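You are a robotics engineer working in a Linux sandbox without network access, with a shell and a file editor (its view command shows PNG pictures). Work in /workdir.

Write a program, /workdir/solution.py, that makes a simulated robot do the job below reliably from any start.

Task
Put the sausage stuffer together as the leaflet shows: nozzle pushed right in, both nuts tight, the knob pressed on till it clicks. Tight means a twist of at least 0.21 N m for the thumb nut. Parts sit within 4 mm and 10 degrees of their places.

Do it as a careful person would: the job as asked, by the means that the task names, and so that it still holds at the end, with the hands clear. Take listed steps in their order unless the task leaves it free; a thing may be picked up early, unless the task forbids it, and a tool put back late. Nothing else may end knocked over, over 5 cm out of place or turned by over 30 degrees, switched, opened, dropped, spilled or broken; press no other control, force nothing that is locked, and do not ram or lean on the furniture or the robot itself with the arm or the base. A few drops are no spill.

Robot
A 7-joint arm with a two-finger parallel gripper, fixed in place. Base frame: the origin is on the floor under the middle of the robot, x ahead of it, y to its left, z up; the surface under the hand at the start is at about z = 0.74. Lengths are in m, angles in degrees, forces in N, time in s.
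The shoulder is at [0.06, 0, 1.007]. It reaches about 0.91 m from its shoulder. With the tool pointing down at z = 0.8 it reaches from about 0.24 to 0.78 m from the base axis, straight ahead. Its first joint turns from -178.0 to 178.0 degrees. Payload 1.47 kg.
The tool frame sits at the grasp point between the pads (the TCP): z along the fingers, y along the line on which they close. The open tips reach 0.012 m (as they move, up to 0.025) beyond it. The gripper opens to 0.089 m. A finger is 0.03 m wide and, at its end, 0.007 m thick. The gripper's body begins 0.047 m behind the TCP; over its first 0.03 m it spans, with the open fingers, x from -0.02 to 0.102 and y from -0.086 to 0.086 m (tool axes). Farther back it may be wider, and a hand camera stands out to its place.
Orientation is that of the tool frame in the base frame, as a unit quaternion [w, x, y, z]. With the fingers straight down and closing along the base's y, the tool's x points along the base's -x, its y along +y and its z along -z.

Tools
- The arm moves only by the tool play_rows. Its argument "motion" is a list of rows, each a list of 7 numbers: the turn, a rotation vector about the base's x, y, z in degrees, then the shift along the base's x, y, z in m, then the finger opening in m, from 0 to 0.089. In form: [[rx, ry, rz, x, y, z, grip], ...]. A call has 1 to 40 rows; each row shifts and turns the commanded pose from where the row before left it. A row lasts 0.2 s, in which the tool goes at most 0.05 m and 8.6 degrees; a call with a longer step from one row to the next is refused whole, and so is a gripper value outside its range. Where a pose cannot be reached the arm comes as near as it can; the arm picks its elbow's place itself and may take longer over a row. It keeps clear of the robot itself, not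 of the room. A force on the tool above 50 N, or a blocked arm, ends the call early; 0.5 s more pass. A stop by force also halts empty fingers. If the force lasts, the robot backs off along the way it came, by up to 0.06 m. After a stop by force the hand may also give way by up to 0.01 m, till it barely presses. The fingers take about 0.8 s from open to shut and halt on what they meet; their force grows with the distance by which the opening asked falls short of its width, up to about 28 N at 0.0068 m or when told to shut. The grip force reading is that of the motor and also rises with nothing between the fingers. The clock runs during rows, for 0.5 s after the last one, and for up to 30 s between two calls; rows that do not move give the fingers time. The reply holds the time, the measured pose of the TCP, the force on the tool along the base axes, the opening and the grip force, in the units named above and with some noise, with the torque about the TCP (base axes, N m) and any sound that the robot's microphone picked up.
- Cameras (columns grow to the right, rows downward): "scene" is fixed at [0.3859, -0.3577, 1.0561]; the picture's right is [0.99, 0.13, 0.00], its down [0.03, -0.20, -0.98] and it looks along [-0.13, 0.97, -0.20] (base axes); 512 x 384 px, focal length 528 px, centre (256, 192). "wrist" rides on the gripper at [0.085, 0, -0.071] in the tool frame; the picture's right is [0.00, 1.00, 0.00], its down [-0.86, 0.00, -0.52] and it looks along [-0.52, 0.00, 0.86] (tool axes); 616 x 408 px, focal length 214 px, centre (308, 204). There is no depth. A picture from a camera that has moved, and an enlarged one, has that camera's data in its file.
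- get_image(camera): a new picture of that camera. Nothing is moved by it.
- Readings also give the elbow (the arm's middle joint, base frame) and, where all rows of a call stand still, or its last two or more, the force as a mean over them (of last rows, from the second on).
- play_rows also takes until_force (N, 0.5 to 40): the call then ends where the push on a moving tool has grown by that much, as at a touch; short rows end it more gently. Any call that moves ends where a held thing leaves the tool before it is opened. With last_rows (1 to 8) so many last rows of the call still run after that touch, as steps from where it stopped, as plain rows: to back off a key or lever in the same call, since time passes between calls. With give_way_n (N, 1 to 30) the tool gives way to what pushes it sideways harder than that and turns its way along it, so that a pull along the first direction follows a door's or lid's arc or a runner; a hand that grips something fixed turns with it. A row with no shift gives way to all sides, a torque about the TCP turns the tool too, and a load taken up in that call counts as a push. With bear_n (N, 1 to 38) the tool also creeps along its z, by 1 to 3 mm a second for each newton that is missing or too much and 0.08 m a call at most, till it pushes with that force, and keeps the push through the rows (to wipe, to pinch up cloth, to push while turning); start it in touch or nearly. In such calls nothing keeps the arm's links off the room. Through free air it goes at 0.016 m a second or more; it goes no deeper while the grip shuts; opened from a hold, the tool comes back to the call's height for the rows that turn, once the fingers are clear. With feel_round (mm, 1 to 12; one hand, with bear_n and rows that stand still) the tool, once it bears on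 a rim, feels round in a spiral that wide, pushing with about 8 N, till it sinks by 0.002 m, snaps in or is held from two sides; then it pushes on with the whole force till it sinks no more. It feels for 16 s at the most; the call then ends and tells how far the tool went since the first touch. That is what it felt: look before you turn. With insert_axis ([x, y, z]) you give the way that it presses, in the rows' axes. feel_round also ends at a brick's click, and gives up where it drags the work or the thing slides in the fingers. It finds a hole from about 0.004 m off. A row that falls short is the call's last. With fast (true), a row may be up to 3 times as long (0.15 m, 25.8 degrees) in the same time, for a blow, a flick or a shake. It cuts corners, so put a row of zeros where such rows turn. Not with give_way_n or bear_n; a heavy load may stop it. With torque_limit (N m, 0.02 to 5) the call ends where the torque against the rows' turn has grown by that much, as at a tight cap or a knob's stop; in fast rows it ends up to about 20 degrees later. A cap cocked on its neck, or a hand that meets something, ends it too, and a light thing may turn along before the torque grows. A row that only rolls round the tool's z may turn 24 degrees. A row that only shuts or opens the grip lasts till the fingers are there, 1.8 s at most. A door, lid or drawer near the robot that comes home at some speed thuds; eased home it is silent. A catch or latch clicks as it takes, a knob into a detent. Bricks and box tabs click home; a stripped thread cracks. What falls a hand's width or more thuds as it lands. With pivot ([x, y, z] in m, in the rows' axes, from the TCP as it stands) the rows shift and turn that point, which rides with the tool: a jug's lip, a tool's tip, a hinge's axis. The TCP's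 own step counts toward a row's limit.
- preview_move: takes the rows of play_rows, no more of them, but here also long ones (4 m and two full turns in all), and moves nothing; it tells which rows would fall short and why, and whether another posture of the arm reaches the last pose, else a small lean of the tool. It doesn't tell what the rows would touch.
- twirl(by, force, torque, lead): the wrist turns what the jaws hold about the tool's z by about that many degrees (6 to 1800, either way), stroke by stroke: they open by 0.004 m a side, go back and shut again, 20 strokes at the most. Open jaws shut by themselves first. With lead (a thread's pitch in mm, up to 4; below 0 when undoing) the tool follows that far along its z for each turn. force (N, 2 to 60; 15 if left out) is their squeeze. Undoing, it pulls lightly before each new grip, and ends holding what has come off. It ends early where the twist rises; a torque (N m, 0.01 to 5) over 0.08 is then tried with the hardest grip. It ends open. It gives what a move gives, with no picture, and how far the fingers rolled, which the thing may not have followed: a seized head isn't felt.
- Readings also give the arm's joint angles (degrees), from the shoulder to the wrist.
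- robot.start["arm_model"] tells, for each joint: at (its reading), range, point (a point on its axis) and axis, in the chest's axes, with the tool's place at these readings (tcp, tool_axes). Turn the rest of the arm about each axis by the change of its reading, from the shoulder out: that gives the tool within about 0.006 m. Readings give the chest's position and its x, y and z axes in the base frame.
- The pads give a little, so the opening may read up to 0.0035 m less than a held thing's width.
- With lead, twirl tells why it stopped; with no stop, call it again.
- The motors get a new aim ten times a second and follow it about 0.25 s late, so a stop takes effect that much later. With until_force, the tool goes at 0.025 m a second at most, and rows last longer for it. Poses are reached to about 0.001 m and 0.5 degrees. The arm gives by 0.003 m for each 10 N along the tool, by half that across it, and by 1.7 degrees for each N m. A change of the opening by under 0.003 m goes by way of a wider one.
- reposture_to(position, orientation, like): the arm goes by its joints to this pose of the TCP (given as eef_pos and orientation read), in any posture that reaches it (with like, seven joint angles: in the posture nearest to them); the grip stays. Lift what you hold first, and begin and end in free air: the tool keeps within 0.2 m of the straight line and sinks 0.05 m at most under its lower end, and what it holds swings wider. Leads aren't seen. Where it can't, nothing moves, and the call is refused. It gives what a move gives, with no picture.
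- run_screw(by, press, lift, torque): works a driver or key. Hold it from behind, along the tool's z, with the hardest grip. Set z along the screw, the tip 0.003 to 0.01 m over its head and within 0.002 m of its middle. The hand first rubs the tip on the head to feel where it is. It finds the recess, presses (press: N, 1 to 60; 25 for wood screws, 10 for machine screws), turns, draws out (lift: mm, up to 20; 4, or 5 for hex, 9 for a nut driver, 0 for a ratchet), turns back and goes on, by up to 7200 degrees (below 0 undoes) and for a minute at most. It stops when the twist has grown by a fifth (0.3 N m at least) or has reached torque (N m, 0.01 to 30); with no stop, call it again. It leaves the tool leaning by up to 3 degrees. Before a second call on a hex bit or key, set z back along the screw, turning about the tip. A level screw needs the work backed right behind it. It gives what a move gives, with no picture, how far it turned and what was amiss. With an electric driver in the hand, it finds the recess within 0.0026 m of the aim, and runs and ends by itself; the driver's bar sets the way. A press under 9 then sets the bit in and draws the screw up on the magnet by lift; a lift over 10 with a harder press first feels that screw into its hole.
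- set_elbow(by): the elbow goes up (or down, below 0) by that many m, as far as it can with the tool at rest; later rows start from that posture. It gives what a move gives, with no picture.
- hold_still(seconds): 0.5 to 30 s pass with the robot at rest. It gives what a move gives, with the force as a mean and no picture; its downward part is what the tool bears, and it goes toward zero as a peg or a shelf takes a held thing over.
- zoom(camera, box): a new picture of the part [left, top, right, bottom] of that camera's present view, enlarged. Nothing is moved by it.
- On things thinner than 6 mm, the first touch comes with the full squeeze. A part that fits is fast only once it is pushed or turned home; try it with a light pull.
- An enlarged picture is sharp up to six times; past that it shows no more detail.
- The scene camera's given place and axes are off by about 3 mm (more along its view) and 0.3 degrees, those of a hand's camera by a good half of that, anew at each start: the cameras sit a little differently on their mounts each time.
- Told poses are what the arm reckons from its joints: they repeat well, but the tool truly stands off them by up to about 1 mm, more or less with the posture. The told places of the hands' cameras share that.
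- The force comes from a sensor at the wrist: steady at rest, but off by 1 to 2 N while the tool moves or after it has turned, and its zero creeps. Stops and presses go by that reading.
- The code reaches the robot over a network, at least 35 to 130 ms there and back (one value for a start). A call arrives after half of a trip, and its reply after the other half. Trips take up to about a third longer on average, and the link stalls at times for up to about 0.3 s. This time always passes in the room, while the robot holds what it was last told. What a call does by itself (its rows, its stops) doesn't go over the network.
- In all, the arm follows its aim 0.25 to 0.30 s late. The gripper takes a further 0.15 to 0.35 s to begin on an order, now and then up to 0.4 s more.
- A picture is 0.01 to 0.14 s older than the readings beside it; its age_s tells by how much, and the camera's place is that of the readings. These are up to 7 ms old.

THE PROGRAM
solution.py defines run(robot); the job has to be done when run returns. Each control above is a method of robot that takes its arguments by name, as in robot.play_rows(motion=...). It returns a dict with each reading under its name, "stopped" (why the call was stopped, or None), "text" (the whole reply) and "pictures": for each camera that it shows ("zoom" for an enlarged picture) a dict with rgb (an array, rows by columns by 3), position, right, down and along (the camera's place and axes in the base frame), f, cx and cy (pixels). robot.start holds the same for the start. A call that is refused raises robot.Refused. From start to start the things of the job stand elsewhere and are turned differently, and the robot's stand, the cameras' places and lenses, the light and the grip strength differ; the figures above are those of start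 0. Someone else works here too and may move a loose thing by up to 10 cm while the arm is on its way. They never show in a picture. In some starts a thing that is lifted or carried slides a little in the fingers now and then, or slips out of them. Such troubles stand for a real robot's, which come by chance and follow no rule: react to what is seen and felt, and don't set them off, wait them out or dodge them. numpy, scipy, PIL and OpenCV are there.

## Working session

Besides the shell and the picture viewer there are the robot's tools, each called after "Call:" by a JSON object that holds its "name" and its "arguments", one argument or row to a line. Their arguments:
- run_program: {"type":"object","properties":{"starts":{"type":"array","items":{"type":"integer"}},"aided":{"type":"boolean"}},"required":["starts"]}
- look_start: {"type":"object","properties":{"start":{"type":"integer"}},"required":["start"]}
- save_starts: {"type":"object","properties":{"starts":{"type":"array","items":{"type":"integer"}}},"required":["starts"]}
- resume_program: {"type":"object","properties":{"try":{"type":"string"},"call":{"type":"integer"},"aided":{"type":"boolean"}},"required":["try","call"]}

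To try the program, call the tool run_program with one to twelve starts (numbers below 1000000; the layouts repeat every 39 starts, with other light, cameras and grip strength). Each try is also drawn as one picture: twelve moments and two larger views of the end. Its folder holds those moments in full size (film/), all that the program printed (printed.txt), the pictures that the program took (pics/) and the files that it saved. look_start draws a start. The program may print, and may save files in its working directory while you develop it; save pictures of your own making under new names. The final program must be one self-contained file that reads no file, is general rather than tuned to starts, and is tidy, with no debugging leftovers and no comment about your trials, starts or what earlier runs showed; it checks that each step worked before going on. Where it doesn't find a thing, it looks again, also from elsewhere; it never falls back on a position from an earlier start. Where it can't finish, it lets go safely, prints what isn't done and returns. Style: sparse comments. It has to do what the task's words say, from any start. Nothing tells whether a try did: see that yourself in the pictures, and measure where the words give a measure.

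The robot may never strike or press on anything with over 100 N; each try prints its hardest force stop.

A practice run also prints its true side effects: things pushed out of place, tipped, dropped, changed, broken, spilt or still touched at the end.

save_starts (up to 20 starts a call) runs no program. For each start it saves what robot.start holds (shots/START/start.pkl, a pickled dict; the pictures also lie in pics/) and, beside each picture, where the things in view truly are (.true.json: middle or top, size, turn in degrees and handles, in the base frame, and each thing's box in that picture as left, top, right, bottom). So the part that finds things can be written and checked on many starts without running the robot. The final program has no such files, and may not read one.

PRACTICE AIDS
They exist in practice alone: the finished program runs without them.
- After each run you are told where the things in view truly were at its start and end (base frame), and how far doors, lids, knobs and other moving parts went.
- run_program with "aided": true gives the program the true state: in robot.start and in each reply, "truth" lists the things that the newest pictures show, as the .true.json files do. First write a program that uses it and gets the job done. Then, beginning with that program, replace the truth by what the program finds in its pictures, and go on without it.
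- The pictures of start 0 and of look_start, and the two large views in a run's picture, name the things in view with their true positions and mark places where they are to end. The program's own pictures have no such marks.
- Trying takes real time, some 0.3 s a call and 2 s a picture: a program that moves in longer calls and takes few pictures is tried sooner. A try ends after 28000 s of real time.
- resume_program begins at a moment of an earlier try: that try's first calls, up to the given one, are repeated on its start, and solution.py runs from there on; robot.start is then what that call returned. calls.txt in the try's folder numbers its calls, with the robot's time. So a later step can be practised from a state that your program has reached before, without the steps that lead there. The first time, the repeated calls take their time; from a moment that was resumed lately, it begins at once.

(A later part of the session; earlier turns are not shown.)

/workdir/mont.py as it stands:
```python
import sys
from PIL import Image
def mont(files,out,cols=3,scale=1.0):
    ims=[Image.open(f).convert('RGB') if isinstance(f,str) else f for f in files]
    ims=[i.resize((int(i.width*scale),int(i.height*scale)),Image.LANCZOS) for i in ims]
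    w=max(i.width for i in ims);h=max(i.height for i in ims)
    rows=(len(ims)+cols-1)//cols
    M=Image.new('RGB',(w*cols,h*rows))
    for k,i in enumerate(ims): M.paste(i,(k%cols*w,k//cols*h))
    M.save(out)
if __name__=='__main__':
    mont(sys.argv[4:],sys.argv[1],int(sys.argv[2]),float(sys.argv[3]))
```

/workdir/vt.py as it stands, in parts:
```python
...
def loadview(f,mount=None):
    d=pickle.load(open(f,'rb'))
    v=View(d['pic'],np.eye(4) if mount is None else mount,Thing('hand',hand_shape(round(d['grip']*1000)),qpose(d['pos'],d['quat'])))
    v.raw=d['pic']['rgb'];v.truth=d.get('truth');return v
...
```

View /workdir/start0/pics/000_scene.png

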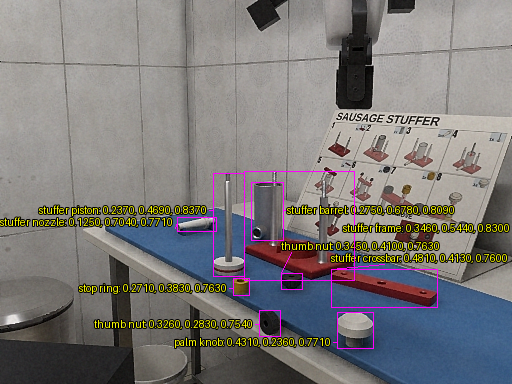

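```bash
cd /workdir; awk '/STEP the nozzle/,/STEP the piston/' runs/017_start0/log.txt | cut -c1-250 | tail -42; grep -h "sank\|felt\|spiral\|since the first" runs/017_start{0,19}/log.txt | cut -c1-500
```

```text
  #128 place_exactly<take<carry t=232/277 p=[0.1217, 0.7005, 0.8308] F=[-0.7, -1.8, -0.7] g=0.0349 q=[66, 55, 35, 67, -41, 62, -119] 
  #129 feel<take<carry t=236/279 p=[0.1214, 0.7003, 0.7849] F=[0.0, 0.1, 0.4] g=0.0349 q=[67, 59, 34, 68, -43, 57, -117] 
  #130 place_exactly<take<carry t=236/280 p=[0.1215, 0.7002, 0.785] F=[0.1, 0.3, 0.2] g=0.0349 q=[67, 59, 34, 68, -43, 57, -117] 
  #131 place_exactly<take<carry t=238/281 p=[0.1213, 0.7003, 0.7838] F=[-0.2, 0.1, 0.2] g=0.0349 q=[67, 59, 34, 68, -43, 57, -117] 
  #132 grip<take<carry t=239/282 p=[0.1212, 0.7001, 0.783] F=[0.0, 0.1, 0.1] g=0.0191 q=[67, 59, 34, 68, -43, 57, -117] 
  #133 pic wrist f=486 look<see_load<take
   ref nozzle [0.1 2.2 0.3] [1.8 0.1 0.4]
  #134 move<nudge<carry t=241/285 p=[0.122, 0.7009, 0.8137] F=[-0.3, 0.2, -0.3] g=0.0191 q=[66, 56, 35, 67, -41, 60, -118] 
  #135 pic wrist f=487 look<see_load<check_hold
   hold nozzle [-0.2  1.4 -0.9] [0.6 1.5 2.4]
  #136 travel<insert<carry t=247/294 p=[0.2649, 0.4615, 0.8008] F=[0.2, 0.0, -0.1] g=0.0187 q=[30, 20, 36, 130, -39, 26, -128] 
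  #137 pic wrist f=497 look<see_load<check_hold
   hold nozzle [-0.1 -2.6 -1. ] [-1.3  1.5 -3.3]
  #138 pic wrist f=553 look<insert<carry
   @ barrel as base c=[337.7 540.2 823. ] tilt=0.0 yaw=-44.0 ERR=[0.7 2.2 0. ] true tilt=0 yaw=-48.0
  #139 place_exactly<insert<carry t=248/298 p=[0.2732, 0.4712, 0.7999] F=[-0.1, -0.1, -0.2] g=0.0187 q=[30, 23, 37, 125, -36, 30, -130] 
  #140 place_exactly<insert<carry t=249/299 p=[0.2719, 0.4707, 0.7998] F=[-0.1, 0.2, 0.0] g=0.0187 q=[30, 23, 37, 125, -36, 30, -130] 
  #141 place_exactly<insert<carry t=250/301 p=[0.2732, 0.4711, 0.7998] F=[0.0, 0.0, -0.1] g=0.0187 q=[30, 23, 37, 125, -36, 30, -130] 
  #142 feel<insert<carry t=252/303 p=[0.2748, 0.4734, 0.7999] F=[-0.1, -0.5, -0.4] g=0.0187 q=[30, 24, 37, 124, -36, 31, -131] stopped in row 3: the force on the tool changed by as much as was aske
  #143 pic wrist f=484 look<see_load<check_hold
   hold nozzle [-0.2  0.8 -1. ] [0.5 1.4 1. ]
   short nozzle 18.8
  #144 move<nudge<insert t=253/306 p=[0.2653, 0.4628, 0.8001] F=[0.3, 0.2, 0.1] g=0.0187 q=[29, 22, 37, 127, -36, 30, -130] 
  #145 pic wrist f=487 look<see_load<check_hold
   hold nozzle [ 0.  -6.1 -0.2] [-2.5  0.3 -4.9]
  #146 pic wrist f=541 look<insert<carry
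   @ barrel as base c=[338.4 540.2 823. ] tilt=0.0 yaw=-44.0 ERR=[0.4 3.2 0. ] true tilt=0 yaw=-48.0
  #147 place_exactly<insert<carry t=254/309 p=[0.2732, 0.4705, 0.8011] F=[-0.1, 0.0, -0.2] g=0.0187 q=[28, 26, 39, 121, -30, 37, -135] 
  #148 place_exactly<insert<carry t=255/310 p=[0.2742, 0.4704, 0.8002] F=[0.0, 0.1, -0.2] g=0.0187 q=[28, 26, 39, 121, -30, 37, -135] 
  #149 place_exactly<insert<carry t=256/311 p=[0.273, 0.4702, 0.8002] F=[0.0, 0.2, 0.1] g=0.0187 q=[28, 26, 39, 121, -30, 37, -135] 
  #150 feel<insert<carry t=258/314 p=[0.2763, 0.4733, 0.7995] F=[-0.2, -0.2, -0.2] g=0.0187 q=[28, 27, 39, 120, -31, 37, -135] stopped in row 4: the force on the tool changed by as much as was aske
  #151 pic wrist f=463 look<see_load<check_hold
   hold nozzle [-0.  -2.4 -0.6] [-0.5  1.1 -2.2]
   short nozzle 18.1
  #152 insert<carry<bring t=270/340 p=[0.2873, 0.4916, 0.7997] F=[-0.1, -0.5, 0.3] g=0.0187 q=[30, 30, 38, 114, -32, 41, -134] stopped in row 2: it sank and bears again, or is held from two sides;  the tool went since the first touch: [0.0109, 0.0182
  #153 feel<insert<carry t=271/343 p=[0.2873, 0.4917, 0.7997] F=[-1.7, -3.2, 1.4] g=0.0187 q=[30, 30, 38, 114, -32, 41, -134] 
  #154 grip<release<carry t=272/345 p=[0.2881, 0.493, 0.7995] F=[0.1, 0.2, 0.2] g=0.0392 q=[30, 31, 38, 114, -32, 41, -134] 
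  #155 move<nudge<release t=274/346 p=[0.2882, 0.4922, 0.8415] F=[0.2, 0.2, 0.0] g=0.0392 q=[28, 26, 42, 113, -27, 46, -138] 
  #156 pic wrist f=434 look<verify<install
   verify nozzle [ 2.  -2.   3.4] [-3.5  2.3  3.1] 0.29
   @ nozzle seated c=[292.6 492.8 788.1] tilt=90.0 yaw=-44.0 ERR=[ 3.6 -2.2  4.1] true tilt=94 yaw=-47.0
STEP the piston is not on
  #97 insert<carry<bring t=192/229 p=[0.3468, 0.5457, 0.8592] F=[-0.4, -0.6, -0.4] g=0.0565 q=[44, 34, 18, 92, 0, 53, -72] stopped in row 2: it sank and bears again, or is held from two sides;  the tool went since the first touch: [-0.0012, 0.0003, -0.011]
  #152 insert<carry<bring t=270/340 p=[0.2873, 0.4916, 0.7997] F=[-0.1, -0.5, 0.3] g=0.0187 q=[30, 30, 38, 114, -32, 41, -134] stopped in row 2: it sank and bears again, or is held from two sides;  the tool went since the first touch: [0.0109, 0.0182, -0.0004]
  #242 insert<carry<bring t=406/528 p=[0.3459, 0.5463, 0.9057] F=[0.2, 0.7, 0.5] g=0.0299 q=[56, 33, 9, 82, -8, 67, 112] stopped in row 2: it sank and bears again, or is held from two sides;  the tool went since the first touch: [-0.0013, 0.0002, -0.0238]
  #284 insert<carry<bring t=461/621 p=[0.3924, 0.4984, 0.927] F=[0.7, 0.2, 0.6] g=0.0299 q=[42, 29, 18, 86, -9, 68, 17] stopped in row 2: it sank and bears again, or is held from two sides;  the tool went since the first touch: [0.0026, 0.0003, -0.0073]
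  #294 insert<carry<bring t=476/655 p=[0.3944, 0.5001, 0.9258] F=[-0.2, 0.7, 0.6] g=0.0295 q=[43, 36, 18, 74, -8, 79, 16] stopped in row 2: it sank and bears again, or is held from two sides;  the tool went since the first touch: [0.0029, 0.0019, -0.0078]
  #215 insert<carry<bring t=479/674 p=[0.4321, 0.1932, 0.9251] F=[0.2, -0.3, 0.5] g=0.0296 q=[-2, -7, 16, 134, 35, 58, -111] stopped in row 2: it sank and bears again, or is held from two sides;  the tool went since the first touch: [-0.0014, -0.0019, -0.0082]
  #275 insert<carry<bring t=780/1077 p=[0.433, 0.1401, 0.9342] F=[1.0, -0.4, -0.6] g=0.0229 q=[8, -4, 11, 126, 3, 68, 3] stopped in row 2: it sank and bears again, or is held from two sides;  the tool went since the first touch: [-0.0012, -0.0018, -0.0054]
```

```bash
cd /workdir; for s in 0 19; do grep -h "^   @ \(barrel\|frame\)\|ref barrel\|hold barrel\|short barrel\|verify barrel" runs/017_start$s/log.txt; echo; done; grep -n "pic" runs/017_start0/log.txt | head -32
```

```text
   @ barrel before pick c=[276.4 679.1 809. ] tilt=0.0 yaw=-20.0 ERR=[ 1.4  1.1 -0. ] true tilt=0 yaw=-20.0
   ref barrel [ 0.1  0.  -0.1] [-0.   0.7  0.5]
   hold barrel [ 0.   0.1 -0.1] [ 0.3  0.3 -0.1]
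   hold barrel [-0.   0.2 -0.2] [ 0.8  0.3 -0.3]
   short barrel -0.0
   @ barrel before pick c=[146.9 558.6 809. ] tilt=0.0 yaw=-44.3 ERR=[ 0.9  1.6 -0. ] true tilt=0 yaw=-45.0
   ref barrel [-0.1 -0.2  0.9] [-0.5  0.9  0.5]
   hold barrel [ 0.1 -0.4  0.1] [-0.1  0.  -0.8]
   hold barrel [ 0.2 -0.1 -1.9] [ 0.3  0.5 -0.6]
   @ frame as base c=[347.1 545.3 830.5] tilt=0.0 yaw=-45.2 ERR=[1.1 1.3 0.5] true tilt=0 yaw=-45.0
   hold barrel [ 0.2 -0.4 -2.1] [ 0.   0.1 -1.4]
   short barrel 11.5
   hold barrel [ 0.4  0.2 -1.9] [0.4 0.3 0.3]
   @ frame as base c=[347.  545.2 830.5] tilt=0.0 yaw=-45.2 ERR=[1.  1.2 0.5] true tilt=0 yaw=-45.0
   hold barrel [ 0.4  0.1 -1.8] [0.3 0.1 0.2]
   short barrel 12.5
   verify barrel [-0.1  0.   1.2] [-0.3  1.2  0.1] 0.72
   @ barrel seated c=[338.8 538.2 823. ] tilt=0.0 yaw=-44.2 ERR=[1.8 0.2 0. ] true tilt=0 yaw=-48.0
   @ barrel as base c=[337.7 540.2 823. ] tilt=0.0 yaw=-44.0 ERR=[0.7 2.2 0. ] true tilt=0 yaw=-48.0
   @ barrel as base c=[338.4 540.2 823. ] tilt=0.0 yaw=-44.0 ERR=[0.4 3.2 0. ] true tilt=0 yaw=-48.0
   @ barrel as base c=[339.1 538.4 823. ] tilt=0.0 yaw=-44.0 ERR=[1.1 0.4 0. ] true tilt=0 yaw=-48.0
   @ frame as base c=[346.9 545.2 830.5] tilt=0.0 yaw=-45.4 ERR=[-0.1  0.2  0.5] true tilt=0 yaw=-45.0
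   @ frame as base c=[346.9 545.  830.5] tilt=0.0 yaw=-45.4 ERR=[-0.1 -0.   0.5] true tilt=0 yaw=-45.0
   @ frame as base c=[346.4 544.6 830.5] tilt=0.0 yaw=-45.3 ERR=[-0.6 -0.4  0.5] true tilt=0 yaw=-45.0
   @ frame as base c=[346.9 545.1 830.5] tilt=0.0 yaw=-44.9 ERR=[-0.1  0.1  0.5] true tilt=0 yaw=-45.0
   @ frame as base c=[346.9 545.2 830.5] tilt=0.0 yaw=-44.9 ERR=[-0.1  0.2  0.5] true tilt=0 yaw=-45.0
   @ frame as base c=[346.8 545.  830.5] tilt=0.0 yaw=-44.7 ERR=[-0.2  0.   0.5] true tilt=0 yaw=-45.0

   @ barrel before pick c=[327.3 264.9 809. ] tilt=0.0 yaw=-166.3 ERR=[ 0.3  0.9 -0. ] true tilt=0 yaw=-167.0
   ref barrel [-0.3  0.3  0.3] [-0.1  0.3  1.8]
   hold barrel [-0.1 -0.5  0.1] [-0.6 -0.1 -1. ]
   hold barrel [ 0.2 -0.6  0.1] [-1.1  0.9 -1.3]
   @ frame as base c=[429.5 141.3 830.5] tilt=0.0 yaw=-90.0 ERR=[-0.5  1.3  0.5] true tilt=0 yaw=-90.0
   hold barrel [-0.   0.1 -0.1] [0.2 0.5 0.2]
   short barrel 11.3
   hold barrel [-0.  -0.1  0.1] [ 0.2  0.1 -0.2]
   @ frame as base c=[429.4 141.4 830.5] tilt=0.0 yaw=-90.1 ERR=[-0.6  1.4  0.5] true tilt=0 yaw=-90.0
   short barrel 1.5
   verify barrel [-0.2  0.  -0. ] [0.3 0.2 0.1] 0.63
   @ barrel seated c=[418.5 141.9 823. ] tilt=0.0 yaw=-89.7 ERR=[0.5 1.9 0. ] true tilt=0 yaw=-90.0
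   @ barrel as base c=[420.3 141.6 823. ] tilt=0.0 yaw=-89.3 ERR=[2.3 1.6 0. ] true tilt=0 yaw=-90.0
   @ barrel as base c=[419.3 141.6 823. ] tilt=0.0 yaw=-88.9 ERR=[0.3 1.6 0. ] true tilt=0 yaw=-90.0
   @ barrel as base c=[419.3 141.4 823. ] tilt=0.0 yaw=-89.8 ERR=[0.3 1.4 0. ] true tilt=0 yaw=-90.0
   @ frame as base c=[430.1 141.1 830.5] tilt=0.0 yaw=-90.6 ERR=[0.1 1.1 0.5] true tilt=0 yaw=-90.0
   @ frame as base c=[428.9 140.6 830.5] tilt=0.0 yaw=-90.9 ERR=[-1.1  0.6  0.5] true tilt=0 yaw=-90.0
   @ frame as base c=[429.8 141.3 830.5] tilt=0.0 yaw=-90.1 ERR=[-0.2  1.3  0.5] true tilt=0 yaw=-90.0
   @ frame as base c=[429.2 141.  830.5] tilt=0.0 yaw=-90.3 ERR=[-0.8  1.   0.5] true tilt=0 yaw=-90.0
   @ frame as base c=[429.6 141.5 830.5] tilt=0.0 yaw=-90.0 ERR=[-0.4  1.5  0.5] true tilt=0 yaw=-90.0

3:  #3 pic wrist f=214 look<survey
5:  #5 pic wrist f=431 look<survey
7:  #7 pic wrist f=586 look<survey
9:  #9 pic wrist f=431 look<survey
12:  #11 pic wrist f=348 look<locate<attempt
14:  #13 pic wrist f=348 look<locate<attempt
16:  #15 pic wrist f=339 look<locate<attempt
18:  #17 pic wrist f=1287 look<study<identify
20:  #19 pic wrist f=1286 look<study<identify
22:  #21 pic wrist f=507 look<refit<take
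23:  #22 pic wrist f=214 look<check_surroundings<take
24:   @ barrel before pick c=[276.4 679.1 809. ] tilt=0.0 yaw=-20.0 ERR=[ 1.4  1.1 -0. ] true tilt=0 yaw=-20.0
31:  #29 pic wrist f=309 look<see_load<take
34:  #31 pic wrist f=310 look<see_load<check_hold
37:  #33 pic wrist f=313 look<see_load<check_hold
46:  #40 pic wrist f=499 look<refit<settle
48:  #42 pic wrist f=696 look<refit<take
52:  #46 pic wrist f=350 look<locate<attempt
54:  #48 pic wrist f=349 look<locate<attempt
56:  #50 pic wrist f=339 look<locate<attempt
58:  #52 pic wrist f=681 look<study<identify
60:  #54 pic wrist f=631 look<study<identify
62:  #56 pic wrist f=560 look<study<identify
64:  #58 pic wrist f=545 look<study<identify
66:  #60 pic wrist f=691 look<study<identify
68:  #62 pic wrist f=642 look<study<identify
70:  #64 pic wrist f=580 look<study<identify
72:  #66 pic wrist f=716 look<study<identify
74:  #68 pic wrist f=699 look<refit<take
75:  #69 pic wrist f=214 look<check_surroundings<take
76:   @ barrel before pick c=[146.9 558.6 809. ] tilt=0.0 yaw=-44.3 ERR=[ 0.9  1.6 -0. ] true tilt=0 yaw=-45.0
85:  #78 pic wrist f=407 look<see_load<take
```

```bash
cd /workdir; sed -n 36,52p runs/017_start0/log.txt | cut -c1-200; cat runs/017_start0/printed.txt; python3 - <<'EOF'
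from vt import *
ims=[]
for n in (40,42,138,156):
    v=loadview(f'runs/017_start0/v{n:03d}.pkl'); ims.append(Image.fromarray(v.raw))
    print(n,[(t['centre'],t['yaw']) for t in v.truth if 'barrel' in t['name']])
mont(ims,'tmp/m.png',2,1)
EOF
```

```text
  #32 travel<insert<carry t=74/89 p=[0.1546, 0.5646, 0.8606] F=[0.2, 0.4, -1.7] g=0.058 q=[56, 26, 30, 105, -28, 51, -98] 
  #33 pic wrist f=313 look<see_load<check_hold
   hold barrel [-0.   0.2 -0.2] [ 0.8  0.3 -0.3]
  #34 place_exactly<insert<carry t=75/91 p=[0.1549, 0.5646, 0.8497] F=[0.2, 0.3, -2.0] g=0.058 q=[57, 28, 30, 105, -29, 50, -98] 
  #35 place_exactly<insert<carry t=76/93 p=[0.1563, 0.5648, 0.85] F=[-0.1, 0.3, -2.0] g=0.058 q=[56, 28, 30, 105, -29, 50, -98] 
  #36 place_exactly<insert<carry t=77/94 p=[0.1563, 0.5647, 0.8498] F=[-0.1, 0.2, -2.1] g=0.058 q=[56, 28, 30, 105, -29, 50, -98] 
  #37 feel<insert<carry t=78/96 p=[0.1552, 0.5646, 0.8458] F=[0.2, 0.0, -1.9] g=0.058 q=[57, 28, 30, 106, -30, 49, -97] stopped in row 2: the force on the tool changed by as much as was aske
   short barrel -0.0
  #38 grip<release<carry t=80/97 p=[0.1555, 0.5641, 0.8461] F=[0.0, 0.1, -0.1] g=0.0778 q=[57, 28, 30, 106, -30, 49, -97] 
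  #39 move<nudge<release t=81/99 p=[0.1557, 0.5642, 0.8979] F=[0.1, 0.1, -0.2] g=0.0778 q=[55, 23, 32, 103, -26, 55, -101] 
  #40 pic wrist f=499 look<refit<settle
  #41 travel<take<carry t=87/103 p=[0.1552, 0.5656, 0.9019] F=[0.7, 1.7, 0.4] g=0.0778 q=[62, 18, 20, 109, -10, 45, 13] 
  #42 pic wrist f=696 look<refit<take
  #43 grip<withdraw<attempt t=88/105 p=[0.1551, 0.5657, 0.9023] F=[0.5, 1.5, 0.4] g=0.0875 q=[62, 18, 20, 109, -10, 45, 13] 
  #44 move<nudge<withdraw t=90/107 p=[0.1557, 0.5656, 1.0055] F=[0.8, 1.5, 0.2] g=0.0875 q=[61, 12, 22, 99, -7, 60, 10] 
  #45 travel<overlook<locate t=96/111 p=[0.5029, 0.3449, 1.0505] F=[0.7, 1.5, 0.3] g=0.0875 q=[33, 4, 4, 102, 2, 59, -8] 
  #46 pic wrist f=350 look<locate<attempt
trying again: the barrel is not where it was
trying again: the second nut is not where it was
trying again: the part slipped out of the fingers
trying again: the second nut cannot be reached
trying again: the second nut cannot be reached
trying again: the second nut cannot be reached
trying again: the second nut cannot be reached
trying again: the second nut cannot be reached
trying again: the second nut cannot be reached
stopped: too many tries; the second nut is not on; the second nut is not tight; the stop ring is not on; the knob is not on; the knob has not clicked
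40 [([0.146, 0.557, 0.809], -45.0)]
42 [([0.146, 0.557, 0.809], -45.0)]
138 [([0.337, 0.538, 0.823], -48.0)]
156 [([0.338, 0.538, 0.823], -48.0)]
```

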